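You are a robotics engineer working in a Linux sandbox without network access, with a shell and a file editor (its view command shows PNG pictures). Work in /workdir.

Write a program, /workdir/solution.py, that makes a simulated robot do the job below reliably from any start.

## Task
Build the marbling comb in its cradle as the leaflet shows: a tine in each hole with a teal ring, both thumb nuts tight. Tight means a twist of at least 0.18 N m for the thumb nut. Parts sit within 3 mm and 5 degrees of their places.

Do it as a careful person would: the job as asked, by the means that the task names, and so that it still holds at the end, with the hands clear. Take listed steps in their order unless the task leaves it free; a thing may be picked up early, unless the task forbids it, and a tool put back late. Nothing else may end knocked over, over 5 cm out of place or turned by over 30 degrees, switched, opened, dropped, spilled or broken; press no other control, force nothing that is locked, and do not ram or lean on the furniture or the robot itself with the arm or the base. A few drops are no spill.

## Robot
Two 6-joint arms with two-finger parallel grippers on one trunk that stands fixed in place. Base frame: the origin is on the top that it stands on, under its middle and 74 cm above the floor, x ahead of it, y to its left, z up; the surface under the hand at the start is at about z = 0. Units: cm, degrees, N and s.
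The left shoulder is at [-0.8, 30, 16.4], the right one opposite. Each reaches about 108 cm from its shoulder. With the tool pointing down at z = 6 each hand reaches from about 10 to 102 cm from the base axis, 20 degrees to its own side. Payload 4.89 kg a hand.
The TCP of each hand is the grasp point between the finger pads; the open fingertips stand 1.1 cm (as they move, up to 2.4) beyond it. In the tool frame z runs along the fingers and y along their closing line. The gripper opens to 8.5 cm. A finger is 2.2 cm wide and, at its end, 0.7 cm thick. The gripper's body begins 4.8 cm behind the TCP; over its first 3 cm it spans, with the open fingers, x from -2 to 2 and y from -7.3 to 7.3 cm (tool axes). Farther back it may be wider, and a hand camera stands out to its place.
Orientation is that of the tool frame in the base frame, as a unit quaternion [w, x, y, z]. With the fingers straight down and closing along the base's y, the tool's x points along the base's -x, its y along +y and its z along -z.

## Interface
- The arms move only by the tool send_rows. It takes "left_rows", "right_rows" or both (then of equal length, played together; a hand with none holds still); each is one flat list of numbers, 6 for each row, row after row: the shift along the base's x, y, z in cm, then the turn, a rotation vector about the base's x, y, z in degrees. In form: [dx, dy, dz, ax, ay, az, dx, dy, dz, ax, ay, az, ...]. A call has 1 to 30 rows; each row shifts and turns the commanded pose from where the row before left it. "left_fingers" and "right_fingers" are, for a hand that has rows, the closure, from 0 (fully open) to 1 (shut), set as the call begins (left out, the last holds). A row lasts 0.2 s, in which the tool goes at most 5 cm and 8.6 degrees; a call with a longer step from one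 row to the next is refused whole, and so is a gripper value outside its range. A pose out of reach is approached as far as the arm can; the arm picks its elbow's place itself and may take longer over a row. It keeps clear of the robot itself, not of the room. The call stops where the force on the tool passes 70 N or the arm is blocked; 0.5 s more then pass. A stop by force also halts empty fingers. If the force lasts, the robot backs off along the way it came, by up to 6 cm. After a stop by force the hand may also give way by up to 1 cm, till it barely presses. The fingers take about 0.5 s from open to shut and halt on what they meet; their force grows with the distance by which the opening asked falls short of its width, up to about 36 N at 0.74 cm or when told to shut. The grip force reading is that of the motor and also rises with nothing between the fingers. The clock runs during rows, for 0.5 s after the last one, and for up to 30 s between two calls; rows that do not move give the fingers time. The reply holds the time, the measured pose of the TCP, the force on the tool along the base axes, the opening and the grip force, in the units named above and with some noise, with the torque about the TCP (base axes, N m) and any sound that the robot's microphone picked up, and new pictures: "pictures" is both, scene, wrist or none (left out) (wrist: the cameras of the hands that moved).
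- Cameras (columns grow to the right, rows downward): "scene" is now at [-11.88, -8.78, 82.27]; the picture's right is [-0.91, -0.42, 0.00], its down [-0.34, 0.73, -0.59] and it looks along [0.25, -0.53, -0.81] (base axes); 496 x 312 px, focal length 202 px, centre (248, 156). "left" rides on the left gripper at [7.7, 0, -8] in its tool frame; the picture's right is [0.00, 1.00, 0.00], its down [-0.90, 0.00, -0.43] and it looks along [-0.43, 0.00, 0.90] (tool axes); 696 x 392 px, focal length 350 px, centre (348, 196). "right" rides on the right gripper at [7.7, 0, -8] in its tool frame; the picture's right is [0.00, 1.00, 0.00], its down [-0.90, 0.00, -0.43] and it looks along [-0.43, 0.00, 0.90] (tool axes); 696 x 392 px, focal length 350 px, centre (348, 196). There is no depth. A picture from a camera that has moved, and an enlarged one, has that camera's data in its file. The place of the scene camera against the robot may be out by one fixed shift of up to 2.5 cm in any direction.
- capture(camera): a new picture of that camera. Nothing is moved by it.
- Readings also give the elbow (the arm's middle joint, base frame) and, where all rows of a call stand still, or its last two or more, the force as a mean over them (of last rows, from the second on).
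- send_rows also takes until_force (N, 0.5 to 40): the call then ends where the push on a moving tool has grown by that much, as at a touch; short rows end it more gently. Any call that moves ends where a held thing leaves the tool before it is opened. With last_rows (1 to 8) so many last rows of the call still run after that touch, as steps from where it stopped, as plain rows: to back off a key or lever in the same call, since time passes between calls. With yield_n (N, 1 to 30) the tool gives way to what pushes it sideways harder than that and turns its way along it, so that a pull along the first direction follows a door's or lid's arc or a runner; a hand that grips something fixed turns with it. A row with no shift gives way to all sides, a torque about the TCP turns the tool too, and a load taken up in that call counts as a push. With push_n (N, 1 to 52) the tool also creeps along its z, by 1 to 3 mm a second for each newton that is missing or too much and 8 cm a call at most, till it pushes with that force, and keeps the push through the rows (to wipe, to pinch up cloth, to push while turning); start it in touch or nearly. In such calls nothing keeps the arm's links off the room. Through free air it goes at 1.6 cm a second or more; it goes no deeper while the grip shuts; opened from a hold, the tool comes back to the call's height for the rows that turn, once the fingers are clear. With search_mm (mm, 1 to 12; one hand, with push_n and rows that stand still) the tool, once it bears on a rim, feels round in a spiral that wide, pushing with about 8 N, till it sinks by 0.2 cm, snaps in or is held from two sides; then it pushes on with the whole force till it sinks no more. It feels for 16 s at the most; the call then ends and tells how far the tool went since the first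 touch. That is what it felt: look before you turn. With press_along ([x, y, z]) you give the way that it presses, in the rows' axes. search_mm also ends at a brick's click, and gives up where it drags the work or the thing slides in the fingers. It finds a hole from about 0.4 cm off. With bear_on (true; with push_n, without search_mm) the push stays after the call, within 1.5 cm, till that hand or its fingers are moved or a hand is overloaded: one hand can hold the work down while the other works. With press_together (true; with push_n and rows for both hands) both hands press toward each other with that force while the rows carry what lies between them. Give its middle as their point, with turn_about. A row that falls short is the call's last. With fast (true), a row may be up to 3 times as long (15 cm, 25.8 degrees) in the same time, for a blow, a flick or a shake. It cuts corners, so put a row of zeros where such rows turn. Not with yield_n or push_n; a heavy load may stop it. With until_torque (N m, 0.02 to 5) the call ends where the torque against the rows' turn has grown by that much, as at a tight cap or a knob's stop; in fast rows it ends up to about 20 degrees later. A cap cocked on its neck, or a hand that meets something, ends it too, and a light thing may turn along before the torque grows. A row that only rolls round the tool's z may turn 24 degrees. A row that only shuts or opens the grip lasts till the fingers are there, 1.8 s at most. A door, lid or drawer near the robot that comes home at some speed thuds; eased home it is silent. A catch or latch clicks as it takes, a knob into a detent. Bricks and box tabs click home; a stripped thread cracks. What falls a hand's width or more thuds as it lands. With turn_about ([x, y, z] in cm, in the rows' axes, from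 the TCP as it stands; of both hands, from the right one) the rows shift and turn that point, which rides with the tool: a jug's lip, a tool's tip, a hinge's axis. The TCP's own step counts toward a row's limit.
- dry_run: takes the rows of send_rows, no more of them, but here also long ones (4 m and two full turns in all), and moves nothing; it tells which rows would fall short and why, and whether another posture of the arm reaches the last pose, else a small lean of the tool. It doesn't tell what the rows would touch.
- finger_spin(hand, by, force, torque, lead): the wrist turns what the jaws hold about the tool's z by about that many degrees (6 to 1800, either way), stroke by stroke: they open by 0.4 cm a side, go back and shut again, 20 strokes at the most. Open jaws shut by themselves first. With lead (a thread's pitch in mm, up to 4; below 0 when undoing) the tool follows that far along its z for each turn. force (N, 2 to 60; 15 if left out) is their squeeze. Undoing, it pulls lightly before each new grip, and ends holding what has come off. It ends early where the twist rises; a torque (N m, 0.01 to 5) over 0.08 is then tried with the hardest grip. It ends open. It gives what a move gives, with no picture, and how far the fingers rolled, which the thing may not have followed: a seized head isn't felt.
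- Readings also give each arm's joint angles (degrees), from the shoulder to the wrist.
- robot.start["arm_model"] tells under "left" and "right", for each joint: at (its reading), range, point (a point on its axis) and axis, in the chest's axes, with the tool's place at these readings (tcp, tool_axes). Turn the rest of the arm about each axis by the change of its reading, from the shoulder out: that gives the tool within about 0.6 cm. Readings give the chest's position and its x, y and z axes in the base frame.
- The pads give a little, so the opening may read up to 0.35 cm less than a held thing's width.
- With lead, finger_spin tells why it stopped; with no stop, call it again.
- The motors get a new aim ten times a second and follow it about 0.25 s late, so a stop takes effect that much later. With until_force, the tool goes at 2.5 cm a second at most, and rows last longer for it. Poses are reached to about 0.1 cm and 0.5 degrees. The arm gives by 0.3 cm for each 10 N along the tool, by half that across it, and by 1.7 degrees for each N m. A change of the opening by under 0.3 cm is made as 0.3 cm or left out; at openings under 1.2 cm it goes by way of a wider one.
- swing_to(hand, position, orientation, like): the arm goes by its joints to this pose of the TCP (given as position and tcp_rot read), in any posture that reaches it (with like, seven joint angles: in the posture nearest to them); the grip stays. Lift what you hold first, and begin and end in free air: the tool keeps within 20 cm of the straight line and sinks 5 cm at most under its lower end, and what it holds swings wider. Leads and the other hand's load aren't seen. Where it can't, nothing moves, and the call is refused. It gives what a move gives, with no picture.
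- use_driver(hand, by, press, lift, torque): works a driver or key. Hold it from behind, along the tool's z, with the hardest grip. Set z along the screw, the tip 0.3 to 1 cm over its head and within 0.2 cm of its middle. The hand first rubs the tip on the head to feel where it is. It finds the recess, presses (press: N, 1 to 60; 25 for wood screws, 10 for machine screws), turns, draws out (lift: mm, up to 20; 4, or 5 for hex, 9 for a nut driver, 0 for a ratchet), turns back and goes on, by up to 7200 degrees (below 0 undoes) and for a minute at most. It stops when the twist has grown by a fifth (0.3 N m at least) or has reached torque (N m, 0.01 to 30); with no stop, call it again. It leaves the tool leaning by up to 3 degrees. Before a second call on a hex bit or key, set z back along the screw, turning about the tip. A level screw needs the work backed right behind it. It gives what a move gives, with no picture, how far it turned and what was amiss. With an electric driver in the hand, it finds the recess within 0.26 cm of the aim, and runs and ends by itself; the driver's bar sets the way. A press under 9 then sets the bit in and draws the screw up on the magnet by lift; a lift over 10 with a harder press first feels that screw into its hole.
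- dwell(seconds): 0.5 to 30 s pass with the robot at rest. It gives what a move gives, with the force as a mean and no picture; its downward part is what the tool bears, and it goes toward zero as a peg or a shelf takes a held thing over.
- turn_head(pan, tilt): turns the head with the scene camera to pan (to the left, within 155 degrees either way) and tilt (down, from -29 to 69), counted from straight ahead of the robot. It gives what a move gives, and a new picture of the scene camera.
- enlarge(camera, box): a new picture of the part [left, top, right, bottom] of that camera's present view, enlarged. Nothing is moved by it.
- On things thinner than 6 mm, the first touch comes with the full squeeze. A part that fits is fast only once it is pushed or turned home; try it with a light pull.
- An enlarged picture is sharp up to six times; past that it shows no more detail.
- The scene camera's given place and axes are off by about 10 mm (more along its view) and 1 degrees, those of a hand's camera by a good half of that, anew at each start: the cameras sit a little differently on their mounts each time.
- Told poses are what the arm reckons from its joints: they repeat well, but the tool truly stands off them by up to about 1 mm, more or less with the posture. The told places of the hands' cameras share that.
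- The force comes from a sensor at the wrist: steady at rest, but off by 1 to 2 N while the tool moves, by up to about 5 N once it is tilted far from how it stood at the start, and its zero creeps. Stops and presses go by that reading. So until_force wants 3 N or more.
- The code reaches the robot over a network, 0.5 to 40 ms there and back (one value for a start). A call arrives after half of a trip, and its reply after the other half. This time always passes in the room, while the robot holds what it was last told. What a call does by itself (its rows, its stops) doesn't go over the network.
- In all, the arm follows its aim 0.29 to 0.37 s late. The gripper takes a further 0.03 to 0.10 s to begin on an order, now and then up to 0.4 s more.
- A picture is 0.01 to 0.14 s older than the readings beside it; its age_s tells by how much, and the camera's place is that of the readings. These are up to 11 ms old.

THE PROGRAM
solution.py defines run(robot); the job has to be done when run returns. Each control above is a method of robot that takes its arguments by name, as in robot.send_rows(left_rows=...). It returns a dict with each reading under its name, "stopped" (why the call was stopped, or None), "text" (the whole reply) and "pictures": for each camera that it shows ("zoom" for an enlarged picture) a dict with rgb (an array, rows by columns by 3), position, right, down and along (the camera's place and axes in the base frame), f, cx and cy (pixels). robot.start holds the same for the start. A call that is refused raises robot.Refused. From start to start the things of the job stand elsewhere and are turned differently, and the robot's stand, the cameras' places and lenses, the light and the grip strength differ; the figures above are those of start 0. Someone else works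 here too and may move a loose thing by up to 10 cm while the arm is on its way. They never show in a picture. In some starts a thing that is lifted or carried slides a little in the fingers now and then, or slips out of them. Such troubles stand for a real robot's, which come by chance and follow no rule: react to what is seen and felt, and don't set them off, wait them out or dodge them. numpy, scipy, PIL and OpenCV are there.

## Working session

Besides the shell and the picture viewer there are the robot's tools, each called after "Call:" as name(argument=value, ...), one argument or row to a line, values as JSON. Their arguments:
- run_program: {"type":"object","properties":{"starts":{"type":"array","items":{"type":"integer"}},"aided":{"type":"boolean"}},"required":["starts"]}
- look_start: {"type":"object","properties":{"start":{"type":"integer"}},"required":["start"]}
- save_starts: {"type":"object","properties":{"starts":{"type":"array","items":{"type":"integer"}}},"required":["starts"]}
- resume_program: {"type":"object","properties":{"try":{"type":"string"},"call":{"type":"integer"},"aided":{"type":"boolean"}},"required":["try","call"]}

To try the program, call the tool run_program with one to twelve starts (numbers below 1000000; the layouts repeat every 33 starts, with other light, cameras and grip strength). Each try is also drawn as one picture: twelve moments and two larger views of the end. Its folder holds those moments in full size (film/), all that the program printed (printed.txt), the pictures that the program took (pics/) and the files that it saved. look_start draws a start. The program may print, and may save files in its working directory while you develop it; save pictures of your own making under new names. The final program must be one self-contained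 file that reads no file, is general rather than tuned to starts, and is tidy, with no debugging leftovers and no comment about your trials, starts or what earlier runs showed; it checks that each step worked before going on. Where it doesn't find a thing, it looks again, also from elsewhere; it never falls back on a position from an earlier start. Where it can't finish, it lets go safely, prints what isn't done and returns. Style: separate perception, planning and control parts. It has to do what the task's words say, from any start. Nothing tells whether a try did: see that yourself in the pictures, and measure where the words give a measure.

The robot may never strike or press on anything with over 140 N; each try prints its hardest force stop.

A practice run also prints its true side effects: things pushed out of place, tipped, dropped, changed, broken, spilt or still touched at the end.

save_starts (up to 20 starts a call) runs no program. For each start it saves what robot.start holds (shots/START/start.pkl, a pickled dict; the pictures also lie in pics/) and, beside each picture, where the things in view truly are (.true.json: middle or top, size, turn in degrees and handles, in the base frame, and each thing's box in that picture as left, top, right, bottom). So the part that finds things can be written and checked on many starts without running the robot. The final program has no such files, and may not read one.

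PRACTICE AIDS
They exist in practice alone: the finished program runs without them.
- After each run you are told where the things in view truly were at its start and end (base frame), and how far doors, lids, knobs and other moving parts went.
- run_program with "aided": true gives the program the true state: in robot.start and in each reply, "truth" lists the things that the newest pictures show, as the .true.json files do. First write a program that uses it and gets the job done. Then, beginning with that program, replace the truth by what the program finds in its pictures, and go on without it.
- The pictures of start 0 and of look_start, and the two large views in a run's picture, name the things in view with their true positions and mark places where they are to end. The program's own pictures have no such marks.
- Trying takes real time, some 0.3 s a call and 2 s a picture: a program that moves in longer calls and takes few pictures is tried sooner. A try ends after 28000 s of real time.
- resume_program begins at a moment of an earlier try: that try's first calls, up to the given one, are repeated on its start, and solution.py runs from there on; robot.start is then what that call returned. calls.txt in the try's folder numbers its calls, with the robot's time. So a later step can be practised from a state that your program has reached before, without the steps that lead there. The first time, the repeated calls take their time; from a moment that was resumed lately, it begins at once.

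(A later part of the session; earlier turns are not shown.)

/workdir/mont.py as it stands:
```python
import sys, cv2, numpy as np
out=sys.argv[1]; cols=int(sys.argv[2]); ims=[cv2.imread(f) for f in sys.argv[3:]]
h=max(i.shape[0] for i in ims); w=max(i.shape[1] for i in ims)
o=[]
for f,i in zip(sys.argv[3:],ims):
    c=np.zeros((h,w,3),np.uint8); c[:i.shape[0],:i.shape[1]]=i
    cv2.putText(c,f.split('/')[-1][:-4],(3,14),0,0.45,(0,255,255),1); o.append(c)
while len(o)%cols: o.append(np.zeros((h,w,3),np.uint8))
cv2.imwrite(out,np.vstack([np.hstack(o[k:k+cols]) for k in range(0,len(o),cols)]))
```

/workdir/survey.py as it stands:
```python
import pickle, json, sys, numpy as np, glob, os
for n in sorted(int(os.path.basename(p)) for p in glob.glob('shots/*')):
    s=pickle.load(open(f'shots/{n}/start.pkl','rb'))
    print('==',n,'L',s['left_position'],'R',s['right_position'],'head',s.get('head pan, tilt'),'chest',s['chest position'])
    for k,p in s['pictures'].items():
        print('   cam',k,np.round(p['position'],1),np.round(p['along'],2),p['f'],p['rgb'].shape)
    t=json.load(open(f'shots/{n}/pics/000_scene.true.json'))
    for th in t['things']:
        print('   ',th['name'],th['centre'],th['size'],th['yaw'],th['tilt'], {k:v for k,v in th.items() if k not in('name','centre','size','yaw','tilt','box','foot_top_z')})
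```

```bash
cd /workdir; python survey.py | grep -v cam | cut -c1-120 | head -150; ls runs/005_start22/pics runs/006_start22/pics | head -150 | tr '\n' ' '
```

```text
== 0 L [56.08, -1.74, 33.13] R [36.35, -49.7, 29.33] head [-64.8, 53.8] chest [0.02, 0.0, 16.42]
    comb spine [26.2, -26.3, 2.4] [24.0, 4.0, 4.8] 168.0 0 {}
    comb tine [33.4, -75.9, 3.3] [1.2, 1.2, 5.8] -83.0 1 {}
    comb tine [33.9, -79.9, 3.3] [1.2, 1.2, 5.8] -83.0 1 {}
    comb handle bar [21.6, -65.6, 1.8] [24.0, 4.0, 3.6] -2.0 0 {}
    thumb nut [35.7, -46.0, 0.7] [2.6, 2.6, 1.4] -63.0 0 {}
    comb leaflet [55.9, -42.9, 13.3] [42.0, 19.3, 26.5] -84.0 0 {}
    tine holder [34.0, -79.9, 1.4] [11.6, 5.4, 2.8] -81.0 0 {}
== 1 L [38.53, -4.5, 30.46] R [34.98, -89.93, 33.39] head None chest [0.0, -0.01, 16.4]
    comb spine [22.8, -18.0, 2.4] [24.0, 4.0, 4.8] 179.0 0 {}
    comb tine [30.2, -7.5, 3.3] [1.2, 1.2, 5.8] -57.0 1 {}
    comb tine [32.3, -10.9, 3.3] [1.2, 1.2, 5.8] -57.0 1 {}
    comb tine [25.3, -68.3, 3.3] [1.2, 1.2, 5.8] -54.0 1 {}
    comb tine [27.8, -71.4, 3.3] [1.2, 1.2, 5.8] -54.0 0 {}
    comb handle bar [35.2, -65.5, 1.8] [24.0, 4.0, 3.6] 92.0 0 {}
    thumb nut [15.6, -8.2, 0.7] [2.6, 2.6, 1.4] -101.0 0 {}
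    thumb nut [31.7, -36.4, 0.7] [2.6, 2.6, 1.4] -18.0 0 {}
    tine holder [30.2, -7.5, 1.4] [11.6, 5.4, 2.8] -59.0 0 {}
    walnut bow tie [34.0, 9.5, 0.7] [2.0, 1.2, 1.4] 8.0 0 {}
    walnut bow tie [28.5, 9.5, 0.7] [2.0, 1.2, 1.4] 3.0 0 {}
    tine holder [25.3, -68.3, 1.4] [11.6, 5.4, 2.8] -52.0 0 {}
    short frame bar [23.0, 19.1, 0.9] [12.4, 4.4, 1.8] -3.0 0 {}
    comb leaflet [53.4, -39.0, 13.3] [42.0, 19.3, 26.5] -94.0 0 {}
== 2 L [38.64, -3.69, 33.65] R [35.07, -88.81, 28.58] head None chest [0.0, 0.0, 16.4]
    comb spine [27.7, -20.9, 2.4] [24.0, 4.0, 4.8] -19.0 0 {}
    comb tine [29.5, -1.1, 3.3] [1.2, 1.2, 5.8] -126.0 1 {}
    comb tine [30.4, -71.4, 3.3] [1.2, 1.2, 5.8] -76.0 1 {}
    comb tine [31.5, -75.3, 3.3] [1.2, 1.2, 5.8] -76.0 1 {}
    comb tine [32.7, -79.1, 3.3] [1.2, 1.2, 5.8] -76.0 0 {}
    comb handle bar [17.2, -59.6, 1.8] [24.0, 4.0, 3.6] -24.0 0 {}
    thumb nut [49.1, -12.3, 0.7] [2.6, 2.6, 1.4] 134.0 0 {}
    thumb nut [35.8, -54.7, 0.7] [2.6, 2.6, 1.4] -70.0 0 {}
    tine holder [31.6, -75.3, 1.4] [11.6, 5.4, 2.8] -74.0 0 {}
    tine holder [27.0, -4.2, 1.4] [11.6, 5.4, 2.8] -128.0 0 {}
    walnut bow tie [34.0, 9.5, 0.7] [2.0, 1.2, 1.4] 8.0 0 {}
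    walnut bow tie [28.5, 9.5, 0.7] [2.0, 1.2, 1.4] 3.0 0 {}
    walnut bow tie [23.0, 9.5, 0.7] [2.0, 1.2, 1.4] -6.0 0 {}
    walnut bow tie [17.5, 9.5, 0.7] [2.0, 1.2, 1.4] 4.0 0 {}
    short frame bar [23.0, 19.1, 0.9] [12.4, 4.4, 1.8] -3.0 0 {}
== 3 L [56.01, -3.27, 30.99] R [35.07, -88.75, 33.04] head None chest [0.01, -0.0, 16.41]
    comb spine [33.5, -31.0, 2.4] [24.0, 4.0, 4.8] 91.0 0 {}
    comb tine [22.0, -10.9, 3.3] [1.2, 1.2, 5.8] -80.0 1 {}
    comb tine [22.6, -14.9, 3.3] [1.2, 1.2, 5.8] -80.0 1 {}
    comb tine [23.1, -18.8, 3.3] [1.2, 1.2, 5.8] -80.0 1 {}
    comb tine [25.3, -74.4, 3.3] [1.2, 1.2, 5.8] -124.0 1 {}
    comb handle bar [15.0, -60.6, 1.8] [24.0, 4.0, 3.6] -37.0 0 {}
    thumb nut [35.8, -2.3, 0.7] [2.6, 2.6, 1.4] 101.0 0 {}
    thumb nut [41.5, -79.7, 0.7] [2.6, 2.6, 1.4] -145.0 0 {}
    tine holder [23.1, -77.8, 1.4] [11.6, 5.4, 2.8] -122.0 0 {}
    walnut bow tie [34.0, 9.5, 0.7] [2.0, 1.2, 1.4] 8.0 0 {}
== 4 L [46.76, -8.22, 31.8] R [35.09, -88.9, 32.79] head None chest [-0.0, -0.01, 16.4]
    comb spine [27.0, -16.1, 2.4] [24.0, 4.0, 4.8] 14.0 0 {}
    comb tine [21.1, 1.7, 3.3] [1.2, 1.2, 5.8] -84.0 1 {}
    comb tine [21.4, -2.3, 3.3] [1.2, 1.2, 5.8] -84.0 1 {}
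    comb tine [21.7, -6.3, 3.3] [1.2, 1.2, 5.8] -84.0 1 {}
    comb tine [20.5, -62.8, 3.3] [1.2, 1.2, 5.8] -67.0 1 {}
    comb handle bar [53.1, -68.4, 1.8] [24.0, 4.0, 3.6] -123.0 0 {}
    thumb nut [31.5, -1.7, 0.7] [2.6, 2.6, 1.4] -112.0 0 {}
    thumb nut [31.0, -53.9, 0.7] [2.6, 2.6, 1.4] 147.0 0 {}
    comb leaflet [53.2, -27.2, 13.3] [42.0, 19.3, 26.5] -96.0 0 {}
    tine holder [21.4, -2.3, 1.4] [11.6, 5.4, 2.8] -86.0 0 {}
    walnut bow tie [34.0, 14.5, 0.7] [2.0, 1.2, 1.4] 8.0 0 {}
    tine holder [22.2, -66.4, 1.4] [11.6, 5.4, 2.8] -65.0 0 {}
    walnut bow tie [28.5, 14.5, 0.7] [2.0, 1.2, 1.4] 3.0 0 {}
== 5 L [38.37, -6.07, 31.21] R [20.79, -91.23, 29.19] head None chest [-0.0, -0.01, 16.39]
    comb spine [26.4, -23.3, 2.4] [24.0, 4.0, 4.8] -10.0 0 {}
    comb tine [34.9, -69.3, 3.3] [1.2, 1.2, 5.8] -111.0 1 {}
    comb tine [33.5, -73.1, 3.3] [1.2, 1.2, 5.8] -111.0 1 {}
    comb tine [32.2, -76.9, 3.3] [1.2, 1.2, 5.8] -111.0 0 {}
    comb handle bar [35.3, -41.3, 1.8] [24.0, 4.0, 3.6] -87.0 0 {}
    thumb nut [33.3, -6.4, 0.7] [2.6, 2.6, 1.4] -69.0 0 {}
    thumb nut [29.3, -57.0, 0.7] [2.6, 2.6, 1.4] 161.0 0 {}
    tine holder [23.9, -9.7, 1.4] [11.6, 5.4, 2.8] -101.0 0 {}
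    walnut bow tie [34.0, 9.5, 0.7] [2.0, 1.2, 1.4] 8.0 0 {}
    tine holder [33.5, -73.1, 1.4] [11.6, 5.4, 2.8] -109.0 0 {}
    walnut bow tie [28.5, 9.5, 0.7] [2.0, 1.2, 1.4] 3.0 0 {}
    walnut bow tie [17.5, 9.5, 0.7] [2.0, 1.2, 1.4] 4.0 0 {}
    short frame bar [23.0, 19.1, 0.9] [12.4, 4.4, 1.8] -3.0 0 {}
== 6 L [56.02, -2.58, 33.48] R [40.46, -43.91, 26.57] head None chest [0.02, 0.01, 16.38]
    comb spine [14.9, -19.6, 2.4] [24.0, 4.0, 4.8] -173.0 0 {}
    comb handle bar [37.7, -46.3, 1.8] [24.0, 4.0, 3.6] 97.0 0 {}
    thumb nut [39.6, -28.3, 0.7] [2.6, 2.6, 1.4] 120.0 0 {}
    thumb nut [27.5, -76.3, 0.7] [2.6, 2.6, 1.4] -172.0 0 {}
    comb leaflet [54.5, -36.8, 13.3] [42.0, 19.3, 26.5] -93.0 0 {}
    walnut bow tie [34.0, 9.5, 0.7] [2.0, 1.2, 1.4] 8.0 0 {}
    walnut bow tie [28.5, 9.5, 0.7] [2.0, 1.2, 1.4] 3.0 0 {}
== 7 L [47.18, -5.11, 29.02] R [20.79, -91.67, 34.93] head [-36.6, 59.8] chest [-0.0, -0.0, 16.41]
    comb spine [33.2, -44.5, 2.4] [24.0, 4.0, 4.8] 111.0 0 {}
    comb tine [30.7, -63.1, 3.3] [1.2, 1.2, 5.8] -105.0 1 {}
    comb tine [29.8, -67.0, 3.3] [1.2, 1.2, 5.8] -105.0 1 {}
    comb tine [29.0, -70.9, 3.3] [1.2, 1.2, 5.8] -105.0 0 {}
    comb handle bar [12.7, -70.7, 1.8] [24.0, 4.0, 3.6] 128.0 0 {}
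    thumb nut [37.6, -23.2, 0.7] [2.6, 2.6, 1.4] 93.0 0 {}
    thumb nut [41.2, -68.5, 0.7] [2.6, 2.6, 1.4] -62.0 0 {}
    tine holder [33.5, -8.7, 1.4] [11.6, 5.4, 2.8] -82.0 0 {}
    comb leaflet [54.1, -27.6, 13.3] [42.0, 19.3, 26.5] -89.0 0 {}
    tine holder [29.8, -67.0, 1.4] [11.6, 5.4, 2.8] -103.0 0 {}
== 8 L [46.55, -9.27, 26.67] R [20.67, -91.88, 30.84] head [-36.2, 60.6] chest [0.01, -0.01, 16.41]
    comb spine [24.7, -19.4, 2.4] [24.0, 4.0, 4.8] 4.0 0 {}
    comb tine [30.6, -70.8, 3.3] [1.2, 1.2, 5.8] -120.0 1 {}
    comb tine [28.6, -74.3, 3.3] [1.2, 1.2, 5.8] -120.0 1 {}
    comb tine [26.8, -77.8, 3.3] [1.2, 1.2, 5.8] -120.0 0 {}
    comb handle bar [28.8, -62.0, 1.8] [24.0, 4.0, 3.6] 2.0 0 {}
    thumb nut [40.2, -69.9, 0.7] [2.6, 2.6, 1.4] -9.0 0 {}
    tine holder [30.1, -6.0, 1.4] [11.6, 5.4, 2.8] -77.0 0 {}
    comb leaflet [52.4, -34.4, 13.3] [42.0, 19.3, 26.5] -91.0 0 {}
    tine holder [28.7, -74.3, 1.4] [11.6, 5.4, 2.8] -118.0 0 {}
    short frame bar [23.0, 19.1, 0.9] [12.4, 4.4, 1.8] -3.0 0 {}
== 9 L [47.34, -3.24, 28.26] R [35.07, -89.05, 31.7] head None chest [-0.02, 0.01, 16.41]
    comb spine [14.1, -22.6, 2.4] [24.0, 4.0, 4.8] 30.0 0 {}
    comb tine [12.3, -73.2, 3.3] [1.2, 1.2, 5.8] -72.0 1 {}
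    comb tine [13.5, -77.0, 3.3] [1.2, 1.2, 5.8] -72.0 1 {}
    comb tine [15.0, -80.8, 3.3] [1.2, 1.2, 5.8] -72.0 0 {}
    comb handle bar [27.0, -59.1, 1.8] [24.0, 4.0, 3.6] -148.0 0 {}
    thumb nut [30.4, -36.4, 0.7] [2.6, 2.6, 1.4] -126.0 0 {}
    thumb nut [22.0, -74.8, 0.7] [2.6, 2.6, 1.4] 68.0 0 {}
    tine holder [25.2, -5.8, 1.4] [11.6, 5.4, 2.8] -115.0 0 {}
    tine holder [13.6, -77.0, 1.4] [11.6, 5.4, 2.8] -70.0 0 {}
    walnut bow tie [17.5, 9.5, 0.7] [2.0, 1.2, 1.4] 4.0 0 {}
    short frame bar [23.0, 19.1, 0.9] [12.4, 4.4, 1.8] -3.0 0 {}
== 10 L [47.44, -1.65, 27.6] R [35.05, -89.2, 35.13] head None chest [0.0, 0.01, 16.41]
    comb spine [33.3, -29.3, 2.4] [24.0, 4.0, 4.8] -60.0 0 {}
    comb tine [16.3, -70.1, 3.3] [1.2, 1.2, 5.8] -95.0 1 {}
    comb tine [15.9, -78.1, 3.3] [1.2, 1.2, 5.8] -95.0 0 {}
    comb handle bar [30.0, -55.1, 1.8] [24.0, 4.0, 3.6] 72.0 0 {}
    thumb nut [27.1, 4.9, 0.7] [2.6, 2.6, 1.4] 30.0 0 {}
    thumb nut [41.3, -75.8, 0.7] [2.6, 2.6, 1.4] -120.0 0 {}
    tine holder [19.0, -6.7, 1.4] [11.6, 5.4, 2.8] -115.0 0 {}
    short frame bar [23.0, 19.1, 0.9] [12.4, 4.4, 1.8] -3.0 0 {}
    tine holder [16.1, -74.1, 1.4] [11.6, 5.4, 2.8] -93.0 0 {}
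    comb leaflet [54.3, -40.4, 13.3] [42.0, 19.3, 26.5] -86.0 0 {}
== 11 L [38.36, -6.41, 30.4] R [35.05, -89.28, 29.52] head None chest [-0.01, 0.0, 16.41]
    comb spine [37.0, -17.5, 2.4] [24.0, 4.0, 4.8] -102.0 0 {}
    comb tine [26.4, -77.0, 3.3] [1.2, 1.2, 5.8] -69.0 0 {}
    comb handle bar [32.2, -49.3, 1.8] [24.0, 4.0, 3.6] 83.0 0 {}
    thumb nut [23.8, -18.5, 0.7] [2.6, 2.6, 1.4] -112.0 0 {}
    walnut bow tie [34.0, 9.5, 0.7] [2.0, 1.2, 1.4] 8.0 0 {}
    tine holder [24.8, -73.3, 1.4] [11.6, 5.4, 2.8] -67.0 0 {}
    walnut bow tie [28.5, 9.5, 0.7] [2.0, 1.2, 1.4] 3.0 0 {}
    tine holder [15.1, -16.5, 1.4] [11.6, 5.4, 2.8] -56.0 0 {}
    comb leaflet [55.5, -36.6, 13.3] [42.0, 19.3, 26.5] -82.0 0 {}
    short frame bar [23.0, 19.1, 0.9] [12.4, 4.4, 1.8] -3.0 0 {}
== 12 L [47.38, -3.33, 28.42] R [36.09, -50.52, 32.47] head None chest [0.0, -0.03, 16.39]
    comb spine [28.8, -20.8, 2.4] [24.0, 4.0, 4.8] 101.0 0 {}
    comb handle bar [36.5, -51.7, 1.8] [24.0, 4.0, 3.6] -94.0 0 {}
    thumb nut [37.8, -12.3, 0.7] [2.6, 2.6, 1.4] -57.0 0 {}
    thumb nut [25.2, -72.0, 0.7] [2.6, 2.6, 1.4] 162.0 0 {}
    comb leaflet [53.5, -43.8, 13.3] [42.0, 19.3, 26.5] -95.0 0 {}
    tine holder [15.8, -2.7, 1.4] [11.6, 5.4, 2.8] -110.0 0 {}
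    short frame bar [23.0, 19.1, 0.9] [12.4, 4.4, 1.8] -3.0 0 {}
runs/005_start22/pics: 000_left.json 000_left.png 000_right.json 000_right.png 000_scene.json 000_scene.png 004_right.json 004_right.png 004_scene.json 004_scene.png 006_left.json 006_left.png 006_scene.json 006_scene.png 007_zoom.json 007_zoom.png 008_zoom.json 008_zoom.png 009_zoom.json 009_zoom.png 010_left.json 010_left.png 011_left.json 011_left.png 011_scene.json 011_scene.png 013_left.json 013_left.png 014_zoom.json 014_zoom.png 015_zoom.json 015_zoom.png 016_zoom.json 016_zoom.png 019_left.json 019_left.png 020_zoom.json 020_zoom.png 021_zoom.json 021_zoom.png 022_zoom.json 022_zoom.png 026_left.json 026_left.png 027_zoom.json 027_zoom.png 028_zoom.json 028_zoom.png  runs/006_start22/pics: 000_left.json 000_left.png 000_right.json 000_right.png 000_scene.json 000_scene.png 003_right.json 003_right.png 004_zoom.json 004_zoom.png 005_zoom.json 005_zoom.png 009_right.json 009_right.png 010_zoom.json 010_zoom.png 011_zoom.json 011_zoom.png 014_right.json 014_right.png 015_zoom.json 015_zoom.png 016_zoom.json 016_zoom.png 020_right.json 020_right.png 021_zoom.json 021_zoom.png 022_zoom.json 022_zoom.png 027_right.json 027_right.png 028_zoom.json 028_zoom.png 033_scene.json 033_scene.png 034_right.json 034_right.png 034_scene.json 034_scene.png 039_left.json 039_left.png 043_left.json 043_left.png 046_left.json 046_left.png 050_left.json 050_left.png 054_left.json 054_left.png 057_left.json 057_left.png 058_zoom.json 058_zoom.png 059_zoom.json 059_zoom.png 063_left.json 063_left.png 064_zoom.json 064_zoom.png 065_zoom.json 065_zoom.png 068_left.json 068_left.png 069_zoom.json 069_zoom.png 070_zoom.json 070_zoom.png 074_left.json 074_left.png 075_zoom.json 075_zoom.png 076_zoom.json 076_zoom.png 081_left.json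 081_left.png 084_left.json 084_left.png 089_left.json 089_left.png 094_left.json 094_left.png 097_left.json 097_left.png 110_left.json 110_left.png 111_zoom.json 111_zoom.png 123_left.json 123_left.png 124_zoom.json 124_zoom.png 134_left.json 134_left.png 135_zoom.json 135_zoom.png 145_left.json 145_left.png 146_zoom.json 
```

View /workdir/start0/pics/000_scene.png

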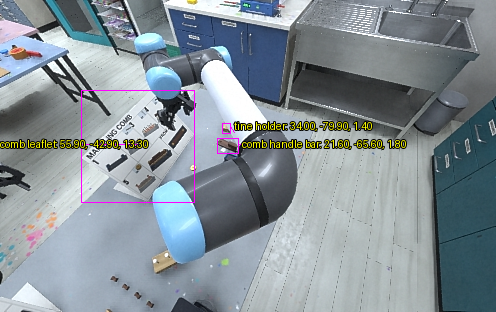

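```bash
cd /workdir; P=runs/006_start22/pics; python mont.py pics/m.png 3 $P/003_right.png $P/009_right.png $P/014_right.png $P/020_right.png $P/027_right.png $P/039_left.png $P/043_left.png $P/046_left.png $P/050_left.png $P/054_left.png $P/057_left.png $P/063_left.png; ls runs/004_start22 runs/004_start22/pics | tr '\n' ' '; cat runs/006_start22/printed.txt | head -80
```

```text
runs/004_start22: calls.txt film film.png pics printed.txt solution.py  runs/004_start22/pics: 000_left.json 000_left.png 000_right.json 000_right.png 000_scene.json 000_scene.png 001_zoom.json 001_zoom.png 002_zoom.json 002_zoom.png 003_zoom.json 003_zoom.png 004_zoom.json 004_zoom.png 005_zoom.json 005_zoom.png 006_zoom.json 006_zoom.png 007_zoom.json 007_zoom.png jgo right [-73.3 -11.1 121.8 110.7  90.  -73.3] -> [-73.3 -11.3 122.  110.9  90.  -73.3] 1.7
jgo right [-64.5  -6.5 125.3 118.8  90.   25.5] -> [-64.5  -6.6 125.3 118.8  90.   25.5] 5.8
jgo right [-62.2  -2.1 121.3 119.2  90.   87.8] -> [-62.2  -2.1 121.3 119.1  89.9  88.2] 9.4
jgo right [ -70.3   -1.9  116.7  114.8   90.  -139.3] -> [ -70.2   -1.6  116.5  114.7   90.2 -139.6] 16.7
jgo right [-73.1 -13.2 115.8 102.6  90.  -73.1] -> [-73.1 -13.3 115.9 102.9  90.2 -72.8] 20.5
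jgo right [-103.3  -13.5  158.7  151.7   50.4  -80. ] -> [-103.3  -13.3  158.9  152.3   50.3  -79.9] 22.3
jgo right [-73.1 -14.3 109.3  94.9  90.  -73.1] -> [-73.3 -14.5 109.4  94.9  89.9 -73.3] 25.6
jgo right [-60 -30 105  75  90   0] -> [-6.030e+01 -3.020e+01  1.051e+02  7.510e+01  8.970e+01 -1.000e-01] 27.9
jgo right [ 40 -40 110  70  90   0] -> [ 4.00e+01 -3.99e+01  1.10e+02  6.99e+01  9.02e+01 -1.00e-01] 31.1
jgo right [150 -40 110  70  90   0] -> [150.4 -39.7 109.9  70.   90.4   0.4] 34.6
jgo right [150 -15 100  85  90   0] -> [ 1.499e+02 -1.490e+01  9.990e+01  8.480e+01  8.980e+01 -1.000e-01] 36.3
jgo left [ 47.8  12.2  83.3  95.5  90.  -42.2] -> [ 47.8  12.2  83.1  95.3  90.  -42.3] 39.2
jgo left [63.  42.7 54.9 97.6 90.  63. ] -> [63.  42.7 55.  97.7 89.9 63.3] 42.0
jgo left [ 59.5  44.   60.8 104.7  90.  -30.5] -> [ 59.6  44.   60.7 104.6  90.  -30.6] 46.1
jgo left [  58.3   47.6   50.1   97.8   90.  -121.7] -> [  58.3   47.6   50.2   97.7   90.  -121.6] 50.1
jgo left [ 54.8  43.   45.1  88.1  90.  -95.2] -> [ 54.8  43.   45.   88.   90.  -95.6] 52.9
jgo left [61.8 32.5 61.2 93.7 90.  16.8] -> [61.8 32.6 61.2 93.7 90.  17. ] 57.3
jgo left [ 68.1  29.   76.9 105.9  90.  -21.9] -> [ 68.2  28.9  77.  105.8  90.1 -21.3] 61.2
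jgo left [  67.    33.3   70.1  103.4   90.  -113. ] -> [  67.    33.4   69.8  103.1   90.1 -113.1] 65.4
jgo left [ 56.3  24.4  89.9 118.4  70.4 -77.9] -> [ 56.3  24.5  90.  118.5  70.3 -77.8] 68.7
jgo left [ 59.3  11.9 117.5 155.7  75.2 -27.2] -> [ 59.2  11.8 117.8 156.   75.1 -27.7] 72.8
jgo left [ 63.1  26.8  63.4  90.2  90.  -26.9] -> [ 63.1  26.6  63.7  90.6  89.9 -26.6] 75.7
jgo left [ 70.9  45.2  38.6  94.6 118.2  68.2] -> [ 70.8  45.4  38.3  94.2 117.8  68. ] 78.8
jgo left [ 54.    7.1  97.6 134.   97.   12.2] -> [ 54.    7.   97.9 134.4  96.8  12.1] 82.0
jgo left [ 44.3   5.9  83.3  89.2  90.  -45.7] -> [ 44.2   5.8  83.4  89.4  89.9 -45.6] 85.4
jgo left [ 21.4  12.3  84.7 104.6  71.4 -67.4] -> [ 21.3  12.4  84.5 104.3  71.3 -67.5] 87.2
jgo left [ 44.3   5.9  83.3  89.2  90.  -45.7] -> [ 44.3   6.   83.2  89.2  90.1 -45.6] 90.1
jgo left [  33.    15.    86.6   56.6   65.3 -157.3] -> [  33.1   14.8   86.7   56.9   65.3 -157.2] 93.5
jgo left [  30.3   30.2   30.8   -0.6   62.8 -166.2] -> [  30.2   30.1   30.9   -0.4   62.9 -166.3] 96.8
jgo left [ 50.9  18.4  75.3  93.7  90.  -39.1] -> [ 50.8  18.6  74.9  93.3  89.6 -39.1] 101.8
jgo left [ 62.6  27.4 100.2 127.6  90.  -27.4] -> [ 62.7  27.4 100.3 127.7  90.2 -27.3] 103.7
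pose [22.0, -17.94, 6.0] [0.001, 0.707, 0.708, 0.001]
[22.0, -17.94, 6.0] 105.7
[22.0, -17.94, 6.0] 106.5
[22.09, -17.88, 5.99] 107.4
[22.16, -17.98, 6.01] 108.3
[22.15, -17.98, 6.0] 109.1
[22.21, -17.91, 6.0] 110.0
closure 0 8.51 0.1 110.8
STOP stopped in row 26 (left hand): the force on the tool changed by as much as was asked; the commanded pose now lies on the row's line, as far along as the tool got
stopped in row 26 (left hand): the force on the tool changed by as much as was asked; the commanded pose now lies on the row's line, as far along as the tool got [21.96, -18.05, 1.12] [0.5, 0.1, 1.1]
[21.96, -18.05, 1.12] [0.4, 0.2, 0.8]
[21.96, -18.05, 1.12] [0.2, 0.8, 3.4]
[21.96, -18.05, 1.12] [0.0, 1.5, 5.8]
[21.97, -18.06, 3.88] [0.3, 0.3, 0.2]
closure 0.2 6.85 0.1 123.5
closure 0.4 5.11 0.1 124.6
closure 0.5 4.25 0.0 125.7
STOP stopped in row 13 (left hand): the force on the tool changed by as much as was asked; the commanded pose now lies on the row's line, as far along as the tool got
stopped in row 13 (left hand): the force on the tool changed by as much as was asked; the commanded pose now lies on the row's line, as far along as the tool got [22.02, -17.93, 2.24] [-0.3, 0.2, 1.2]
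[22.02, -17.93, 2.24] [-0.1, 0.3, 1.0]
[22.02, -17.93, 2.23] [-0.2, 0.6, 3.3]
[22.02, -17.93, 2.23] [-0.7, 1.4, 5.7]
[22.0, -17.92, 5.03] [0.2, -0.1, 0.2]
closure 0.6 3.44 0.1 135.7
closure 0.7 2.52 0.1 136.8
STOP stopped in row 11 (left hand): the force on the tool changed by as much as was asked; the commanded pose now lies on the row's line, as far along as the tool got
stopped in row 11 (left hand): the force on the tool changed by as much as was asked; the commanded pose now lies on the row's line, as far along as the tool got [22.03, -18.09, 2.39] [0.3, 0.2, 1.1]
[22.03, -18.09, 2.39] [0.1, 0.2, 0.7]
[22.04, -18.09, 2.38] [0.1, 1.0, 3.2]
[22.04, -18.09, 2.38] [-0.4, 1.8, 5.8]
[22.02, -18.04, 5.19] [0.4, 0.2, -0.3]
closure 0.8 1.7 0.1 146.6
closure 0.85 1.26 0.0 147.6
STOP stopped in row 10 (left hand): the force on the tool changed by as much as was asked; the commanded pose now lies on the row's line, as far along as the tool got
stopped in row 10 (left hand): the force on the tool changed by as much as was asked; the commanded pose now lies on the row's line, as far along as the tool got [22.0, -18.01, 2.45] [0.1, 0.0, 1.2]
[22.0, -18.01, 2.45] [0.0, 0.2, 1.0]
[22.01, -18.01, 2.45] [-0.1, 0.8, 3.4]
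[22.01, -18.01, 2.45] [-0.4, 1.5, 5.7]
[22.0, -17.98, 5.24] [0.4, 0.3, 0.5]
closure 0.9 0.89 0.1 156.9
closure 1 0.0 17.5 158.0
STOP stopped in row 10 (left hand): the force on the tool changed by as much as was asked; the commanded pose now lies on the row's line, as far along as the tool got
stopped in row 10 (left hand): the force on the tool changed by as much as was asked; the commanded pose now lies on the row's line, as far along as the tool got [22.0, -18.0, 2.42] [-0.2, 0.3, 1.5]
[22.0, -18.0, 2.42] [-0.1, 0.5, 1.1]
[22.0, -18.0, 2.42] [-0.6, 1.2, 3.5]
[22.0, -18.0, 2.42] [-0.8, 1.8, 6.0]
[22.05, -18.04, 5.21] [-0.2, 0.3, 0.2]
time: 166.4
left_position: [22.05, -18.04, 5.21]
```

View /workdir/pics/m.png

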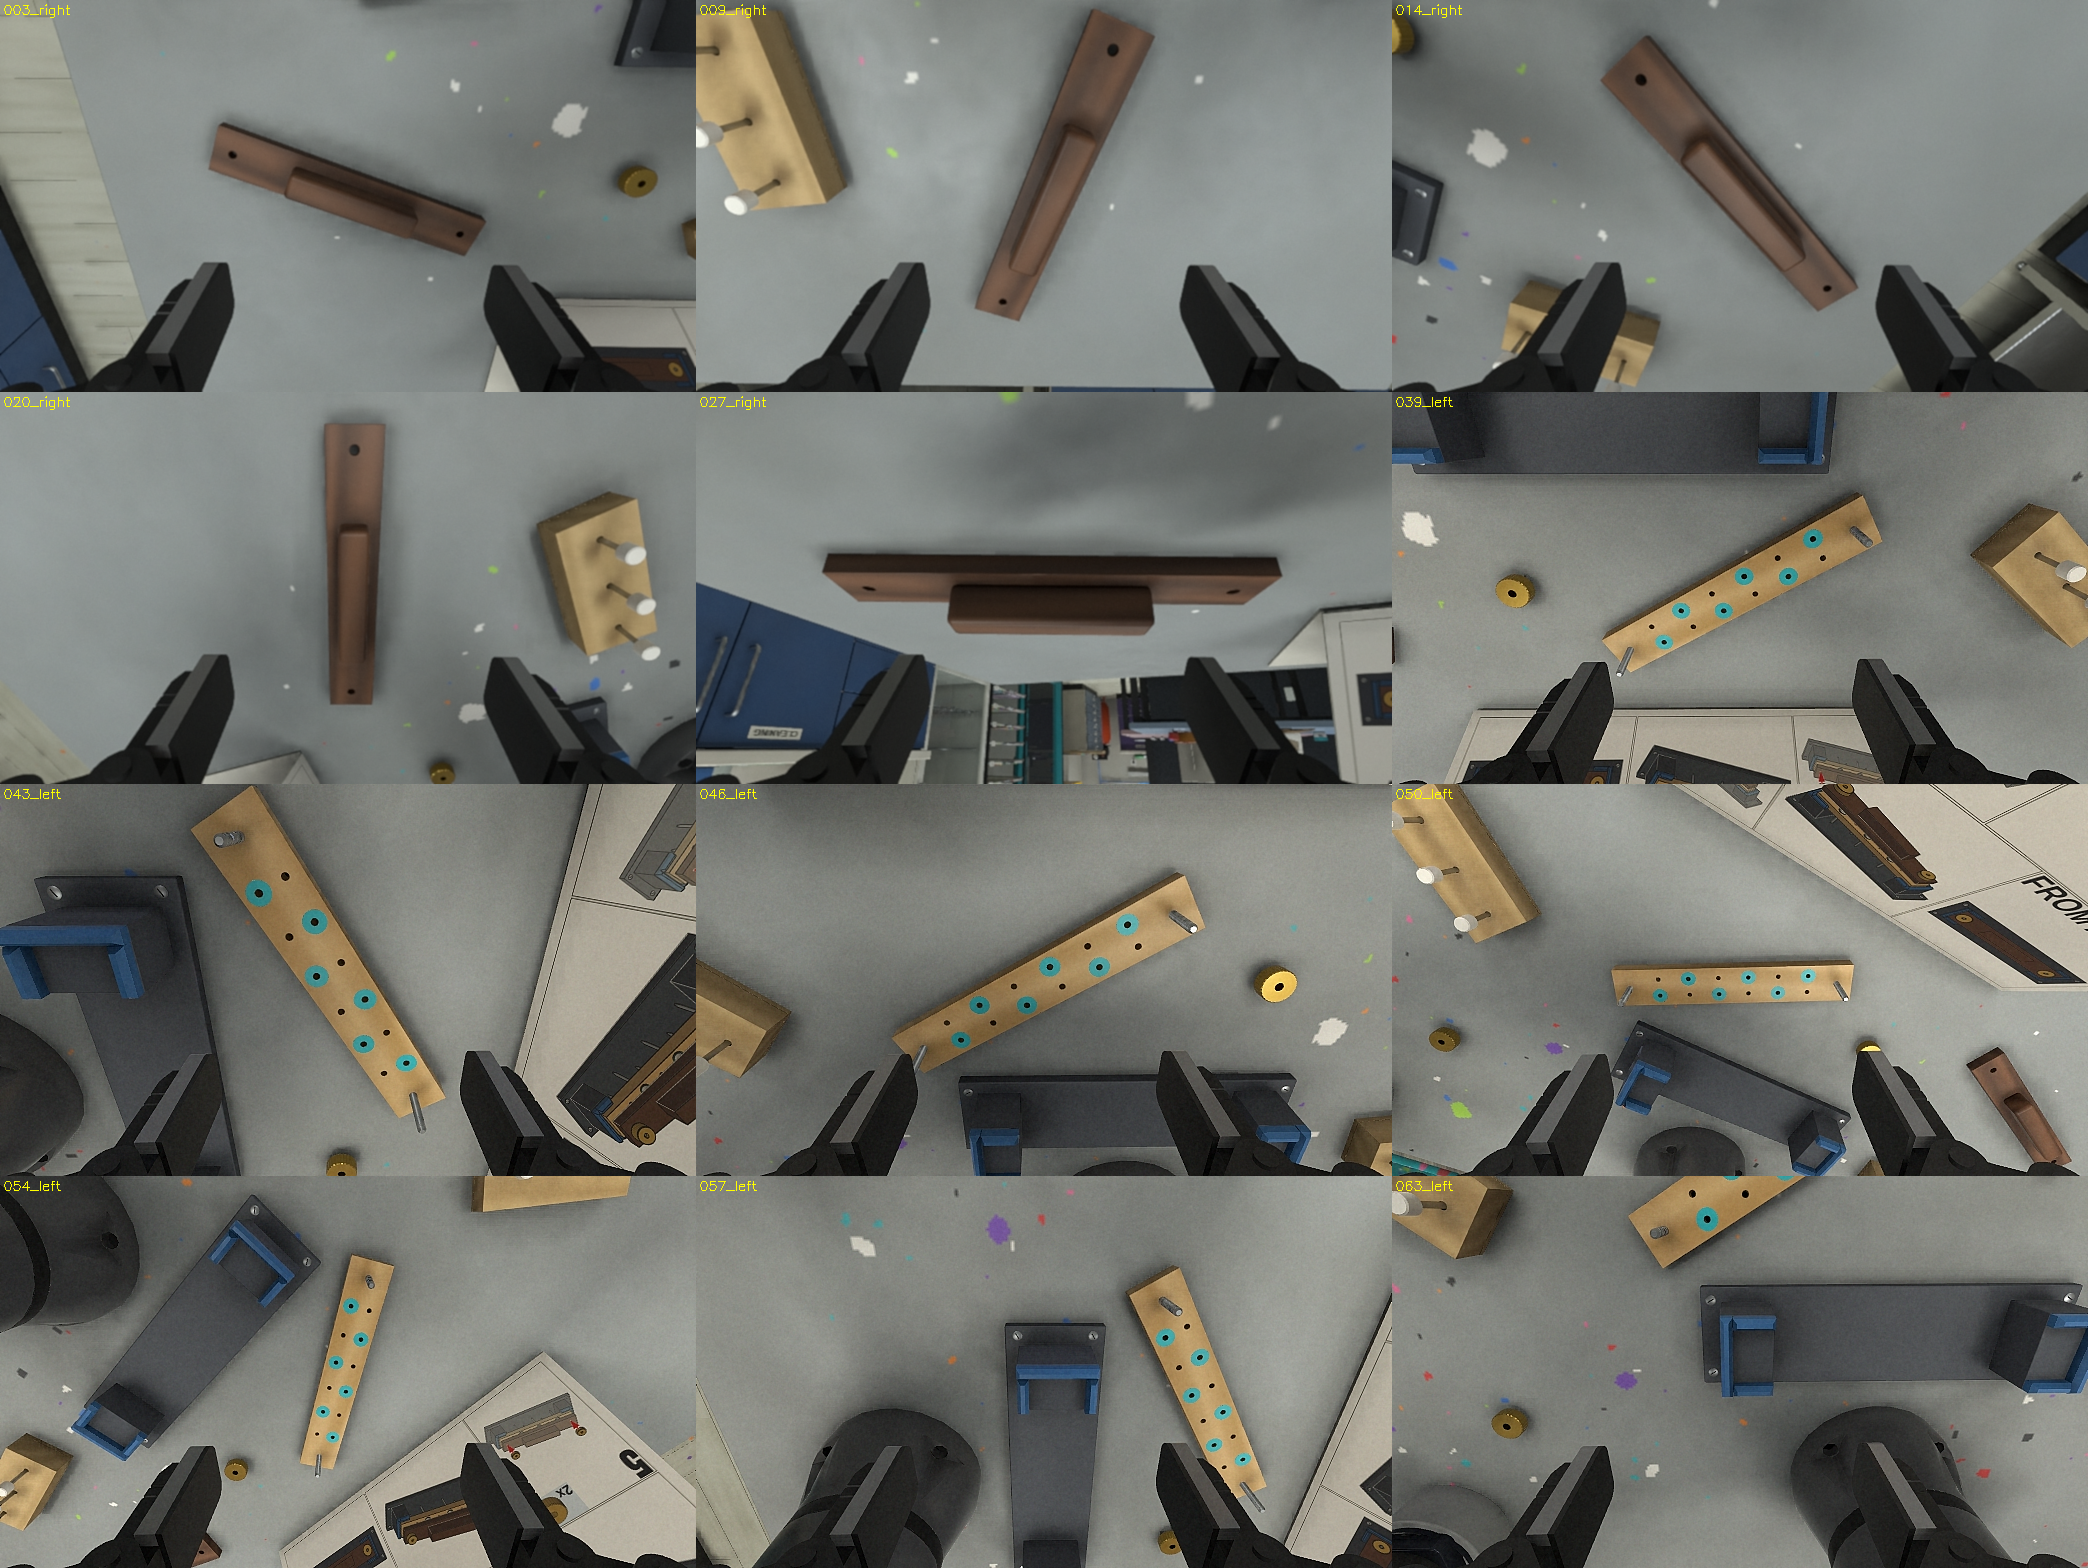

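```bash
cd /workdir; python survey.py | awk '/^== 22 /,/^== 23 /' | cut -c1-140; cat runs/006_start22/solution.py | head -80; tail -32 runs/006_start22/printed.txt; cat dev/meas2.py | head -60
```

```text
== 22 L [47.08, -5.92, 28.4] R [35.02, -89.28, 30.53] head None chest [0.01, 0.01, 16.4]
   cam scene [-1.8  3.  92.9] [ 0.25 -0.39 -0.89] 390.5 (312, 496, 3)
   cam right [ 27.4 -89.4  38.4] [ 0.43  0.   -0.9 ] 350.5 (392, 696, 3)
   cam left [39.4 -6.  36.5] [ 0.43  0.   -0.9 ] 350.5 (392, 696, 3)
    comb spine [33.7, -33.3, 2.4] [24.0, 4.0, 4.8] -59.0 0 {}
    comb tine [35.1, -4.8, 3.3] [1.2, 1.2, 5.8] -127.0 1 {}
    comb tine [32.6, -7.9, 3.3] [1.2, 1.2, 5.8] -127.0 1 {}
    comb tine [30.0, -11.0, 3.3] [1.2, 1.2, 5.8] -127.0 1 {}
    comb handle bar [35.1, -75.0, 1.8] [24.0, 4.0, 3.6] 69.0 0 {}
    thumb nut [12.6, -9.2, 0.7] [2.6, 2.6, 1.4] 84.0 0 {}
    tine holder [32.5, -7.8, 1.4] [11.6, 5.4, 2.8] -129.0 0 {}
    walnut bow tie [34.0, 9.5, 0.7] [2.0, 1.2, 1.4] 8.0 0 {}
    comb leaflet [56.4, -37.8, 13.3] [42.0, 19.3, 26.5] -90.0 0 {}
    tine holder [16.8, -69.5, 1.4] [11.6, 5.4, 2.8] -83.0 0 {}
== 23 L [35.19, 52.29, 34.88] R [38.81, 1.69, 36.58] head None chest [-0.01, -0.02, 16.4]
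import sys,time; sys.path.insert(0,'/workdir/dev')
from kin0 import *
import vis0
def run(robot):
    b=Bot(robot); t=time.time()
    def settle(side): return b.upd(robot.dwell(seconds=.6))
    def look(side,P,yaw,lean,dist,zoom=()):
        R=tool(yaw,lean); al=R@[-.431,0,.902]; p=np.array(P)-al*dist-R@[7.7,0,-8]
        q=ik(side,p,R)
        if np.isnan(q).any() or (q<LO).any() or (q>HI).any(): print('no',P,yaw,lean); return
        b.jgo(side,q); settle(side); pic=robot.capture(camera=side)['pictures'][side]
        for Z,w in zoom:
            u,v=vis0.proj(pic,np.array(Z,float)); h=w*392/696
            u=np.clip(u,w/2,696-w/2); v=np.clip(v,h/2,392-h/2)
            robot.enlarge(camera=side,box=[int(u-w/2),int(v-h/2),int(u+w/2),int(v+h/2)])
    # right: the bar
    for yaw,lean,d in ((0,0,30),(-90,0,25),(-150,0,25),(69,0,28)):
        look('right',[35.1,-75,1],yaw,lean,d,[([35.1,-75,1],348),([39,-65,1],150)])
    b.go('right',[30,-75,25],tool(0))
    look('right',[35.1,-75,1],-21,40,20,[([35.1,-75,1],348)])
    b.go('right',[30,-75,30],tool(0))
    b.jgo('right',[-60,-30,105,75,90,0]); b.jgo('right',[40,-40,110,70,90,0]); b.jgo('right',[150,-40,110,70,90,0],pictures='scene')
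    b.jgo('right',[150,-15,100,85,90,0],pictures='both')
    b.go('left',[35,-10,30],tool(-90))
    for yaw,d in ((0,28),(-90,22),(180,25),(-150,35),(-45,36)):
        look('left',[33.7,-33.3,1],yaw,0,d)
    for yaw,lean,d in ((-90,0,24),(180,0,24),(-135,20,24),(-90,30,26)):
        look('left',[19,-29,5],yaw,lean,d,[([19,-29,5],174),([19,-51,5],174)])
    b.go('left',[25,-25,30],tool(-90))
    look('left',[52,-37,13],0,30,38); look('left',[52,-30,13],-40,30,40)
    b.go('left',[35,-5,35],tool(-90))
    look('left',[55,-17,10],-90,20,38)
    b.go('left',[35,-5,35],tool(-90))
    look('left',[-5,0,15],180,50,45);  look('left',[-10,0,50],180,65,50)
    b.go('left',[35,-15,30],tool(-90))
    b.go('left',[22,-18,6],tool(-90)); settle('left')
    print('pose',b.st['left_position'],b.st['left_tcp_rot'])
    for i in range(6):
        b.send('left',[[.03,0,0,0,0,0]]); print(b.st['left_position'],b.st['time'])
    for c in (0,.2,.4,.5,.6,.7,.8,.85,.9,1):
        b.send('left',[[0]*6],left_fingers=c); o=b.st['left_opening']; print('closure',c,o,b.st['left_grip_force'],b.st['time'])
        if c in (0,.5,.7,.85,1):
            robot.capture(camera='left'); robot.enlarge(camera='scene',box=[150,110,270,200])
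            b.line('left',[22,-18,2.9]); r=b.send('left',[[0,0,-.08,0,0,0]]*30,until_force=5); print(r['stopped'],r['left_position'],r['left_ft_force'])
            r=settle('left'); print(r['left_position'],r['left_ft_force'])
            r=b.send('left',[[0,0,-.1,0,0,0],[0]*6,[0]*6]); print(r['left_position'],r['left_ft_force'])
            r=b.send('left',[[0,0,-.1,0,0,0],[0]*6,[0]*6]); print(r['left_position'],r['left_ft_force'])
            r=b.send('left',[[0,0,3,0,0,0],[0]*6,[0]*6]); print(r['left_position'],r['left_ft_force'])
    print(r['text'])
    print(time.time()-t)
[22.0, -17.98, 5.24] [0.4, 0.3, 0.5]
closure 0.9 0.89 0.1 156.9
closure 1 0.0 17.5 158.0
STOP stopped in row 10 (left hand): the force on the tool changed by as much as was asked; the commanded pose now lies on the row's line, as far along as the tool got
stopped in row 10 (left hand): the force on the tool changed by as much as was asked; the commanded pose now lies on the row's line, as far along as the tool got [22.0, -18.0, 2.42] [-0.2, 0.3, 1.5]
[22.0, -18.0, 2.42] [-0.1, 0.5, 1.1]
[22.0, -18.0, 2.42] [-0.6, 1.2, 3.5]
[22.0, -18.0, 2.42] [-0.8, 1.8, 6.0]
[22.05, -18.04, 5.21] [-0.2, 0.3, 0.2]
time: 166.4
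left_position: [22.05, -18.04, 5.21]
left_tcp_rot: [0.001, 0.707, 0.708, 0.001]
left_ft_force: [-0.2, 0.3, 0.2]
left_mean force: [-0.17, 0.58, 0.29]
left_ft_torque: [-0.05, -0.05, 0.0]
left_opening: 0.0
left_grip_force: 17.6
left_joint angles: [62.6, 28.1, 0.0, 100.5, 128.7, 90.1, -27.3]
left_elbow: [14.59, 23.91, 53.88]
right_position: [-33.67, -34.59, 36.67]
right_tcp_rot: [0.002, 0.966, -0.259, -0.001]
right_ft_force: [0.0, -0.2, -0.5]
right_mean force: [-0.08, -0.17, -0.27]
right_ft_torque: [0.03, 0.0, 0.0]
right_opening: 8.51
right_grip_force: 0.0
right_joint angles: [149.9, -15.0, 0.0, 100.0, 85.0, 89.8, -0.1]
right_elbow: [15.19, -48.08, 57.5]
left joints allow a turn about the tool's z of: [140.0, -200.0]
chest position: [0.01, 0.01, 16.4]
chest axes: [[1.0, 0.0, 0.0], [0.0, 1.0, 0.0], [0.0, 0.0, 1.0]]
156.8176236152649
from vis0 import *
np.set_printoptions(suppress=True,linewidth=160)
D='/workdir/runs/006_start22/pics/'
names=['039_left','043_left','046_left','050_left','054_left','081_left','084_left']
P={n:load(D+n) for n in names}
def model(x):
    cx,cy,yaw,h,pitch,row=x; a=np.radians(yaw); u=np.array([np.cos(a),np.sin(a)]); v=np.array([-u[1],u[0]])
    return np.array([np.r_[[cx,cy]+u*(i-2.5)*pitch+v*row*(-1)**i,h] for i in range(6)])
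obs=[]
for n in names:
    for c in rings(P[n]):
        B=back(P[n],c,1.2); e=cv2.fitEllipse((B[:,:2]*100).astype('f4')); C=np.r_[np.array(e[0])/100,1.2]
        obs.append((n,proj(P[n],C),C))
x0=np.array([33.7,-33.3,-59,1.2,3,-.9]); M=model(x0)
ob=[(n,uv,np.linalg.norm(M-C,axis=1).argmin()) for n,uv,C in obs if np.linalg.norm(M-C,axis=1).min()<1.5]
def res(x): M=model(x[:6]); return np.r_[100*(x[3]-1.2),np.concatenate([(proj(P[n],M[i],x[6:])-uv)*350/P[n]['f'] for n,uv,i in ob]),x[6:]*.05]
r=least_squares(res,np.r_[x0,np.zeros(6)],loss='soft_l1',f_scale=.3); print(len(ob),np.round(r.x,3),np.round(r.fun,2))
d=r.x[6:]
L=lambda n:load(D+n)
a,b,c,e=L('058_zoom'),L('064_zoom'),L('069_zoom'),L('076_zoom')
print('screw +x near',tri([(a,(557,56))],d) if 0 else '')
print('screw -x near',tri([(a,(253,56)),(b,(245,202)),(c,(211,70))],d))
print('plate corner',tri([(a,(204,18)),(b,(211,240)),(c,(153,72))],d))
print('blue outer low corner -x',tri([(a,(249,171)),(c,(239,232))],d))
print('blue outer low corner +x',tri([(a,(581,171)),(c,(483,48))],d))
print('seat inner corner -x',tri([(a,(300,349)),(b,(483,240)),(c,(412,299))],d))
print('block foot',back(a,[(262,97),(549,94)],.5,d))
print('block foot far',back(e,[(289,86),(461,83)],.5,d))
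for z in (5,5.2,5.5,6): print('seat edge far',z,back(e,[(289,195),(469,193)],z,d).round(2).tolist())
print('top corner side wall -x',tri([(a,(268,368)),(c,(386,347))],d))
f,g,h=L('081_left'),L('084_left'),L('089_left')
print('leaflet bl',tri([(f,(510,90)),(g,(405,40)),(h,(282,146))],d))
print('leaflet br',tri([(f,(156,91)),(g,(192,186))],d))
print('leaflet tr',back(g,(242,366),26.5,d),'tl',back(h,(436,349),26.5,d))
print('leaflet back',tri([(g,(474,136)),(h,(428,146))],d))
print('stud top',tri([(f,(284,50)),(g,(198,135))],d))
k,m=L('015_zoom'.replace('015','145').replace('zoom','left')),None
D='/workdir/runs/005_start22/pics/'
a,b=L('015_zoom'),L('013_left')
print('stud base',back(a,(139,178),1.2,d),'top',back(a,(116,307),4.8,d), 'corner',back(a,[(175,77),(6,167)],1.2,d),back(a,[(180,37)],0,d))
a=L('021_zoom')
print('tine top',back(a,[(323,335),(283,335),(363,335)],6.2,d),back(a,[(276,325),(369,325)],6.05,d),'hole',back(a,[(306,135),(343,135),(324,135),(310,135),(338,135)],2.8,d))
for z in (4.8,5,5.2): print('head bottom',z,back(a,[(277,268),(368,268),(323,245)],z,d).round(2).tolist())
a=L('028_zoom'); print('nut',back(a,[(320,144),(297,144),(343,144),(232,140),(408,140),(320,195),(320,85)],1.4,d).round(2),back(a,(320,37),0,d))
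D='/workdir/runs/006_start22/pics/'
a,b,c,e=L('004_zoom'),L('005_zoom'),L('010_zoom'),L('028_zoom'); z=np.zeros(6)
for h in (1,1.2): print('bar',h,back(a,[(117,116),(571,274),(90,56),(70,145),(624,249),(581,319)],h,z).round(2).tolist(), back(a,[(99,50),(618,238)],0,z).round(2).tolist())
print('handle',back(a,[(238,146),(219,200),(489,243),(470,284)],3.3,z).round(2).tolist())
print('side',back(e,[(348,127)],0,z),[back(e,[(348,166)],h,z) for h in (1,1.2,1.4)],back(e,[(160,190),(560,190)],1.2,z), back(e,[(153,260),(567,260)],3.2,z))
print('hole',back(b,[(333,200),(371,200),(352,184),(352,216)],1.2,z))
g,h=L('094_left'),L('097_left')
for nm,p,uv in (('foot',g,(341,54)),('foot',g,(300,75)),('foot',g,(382,75))): print(nm,back(p,uv,0,d))
```

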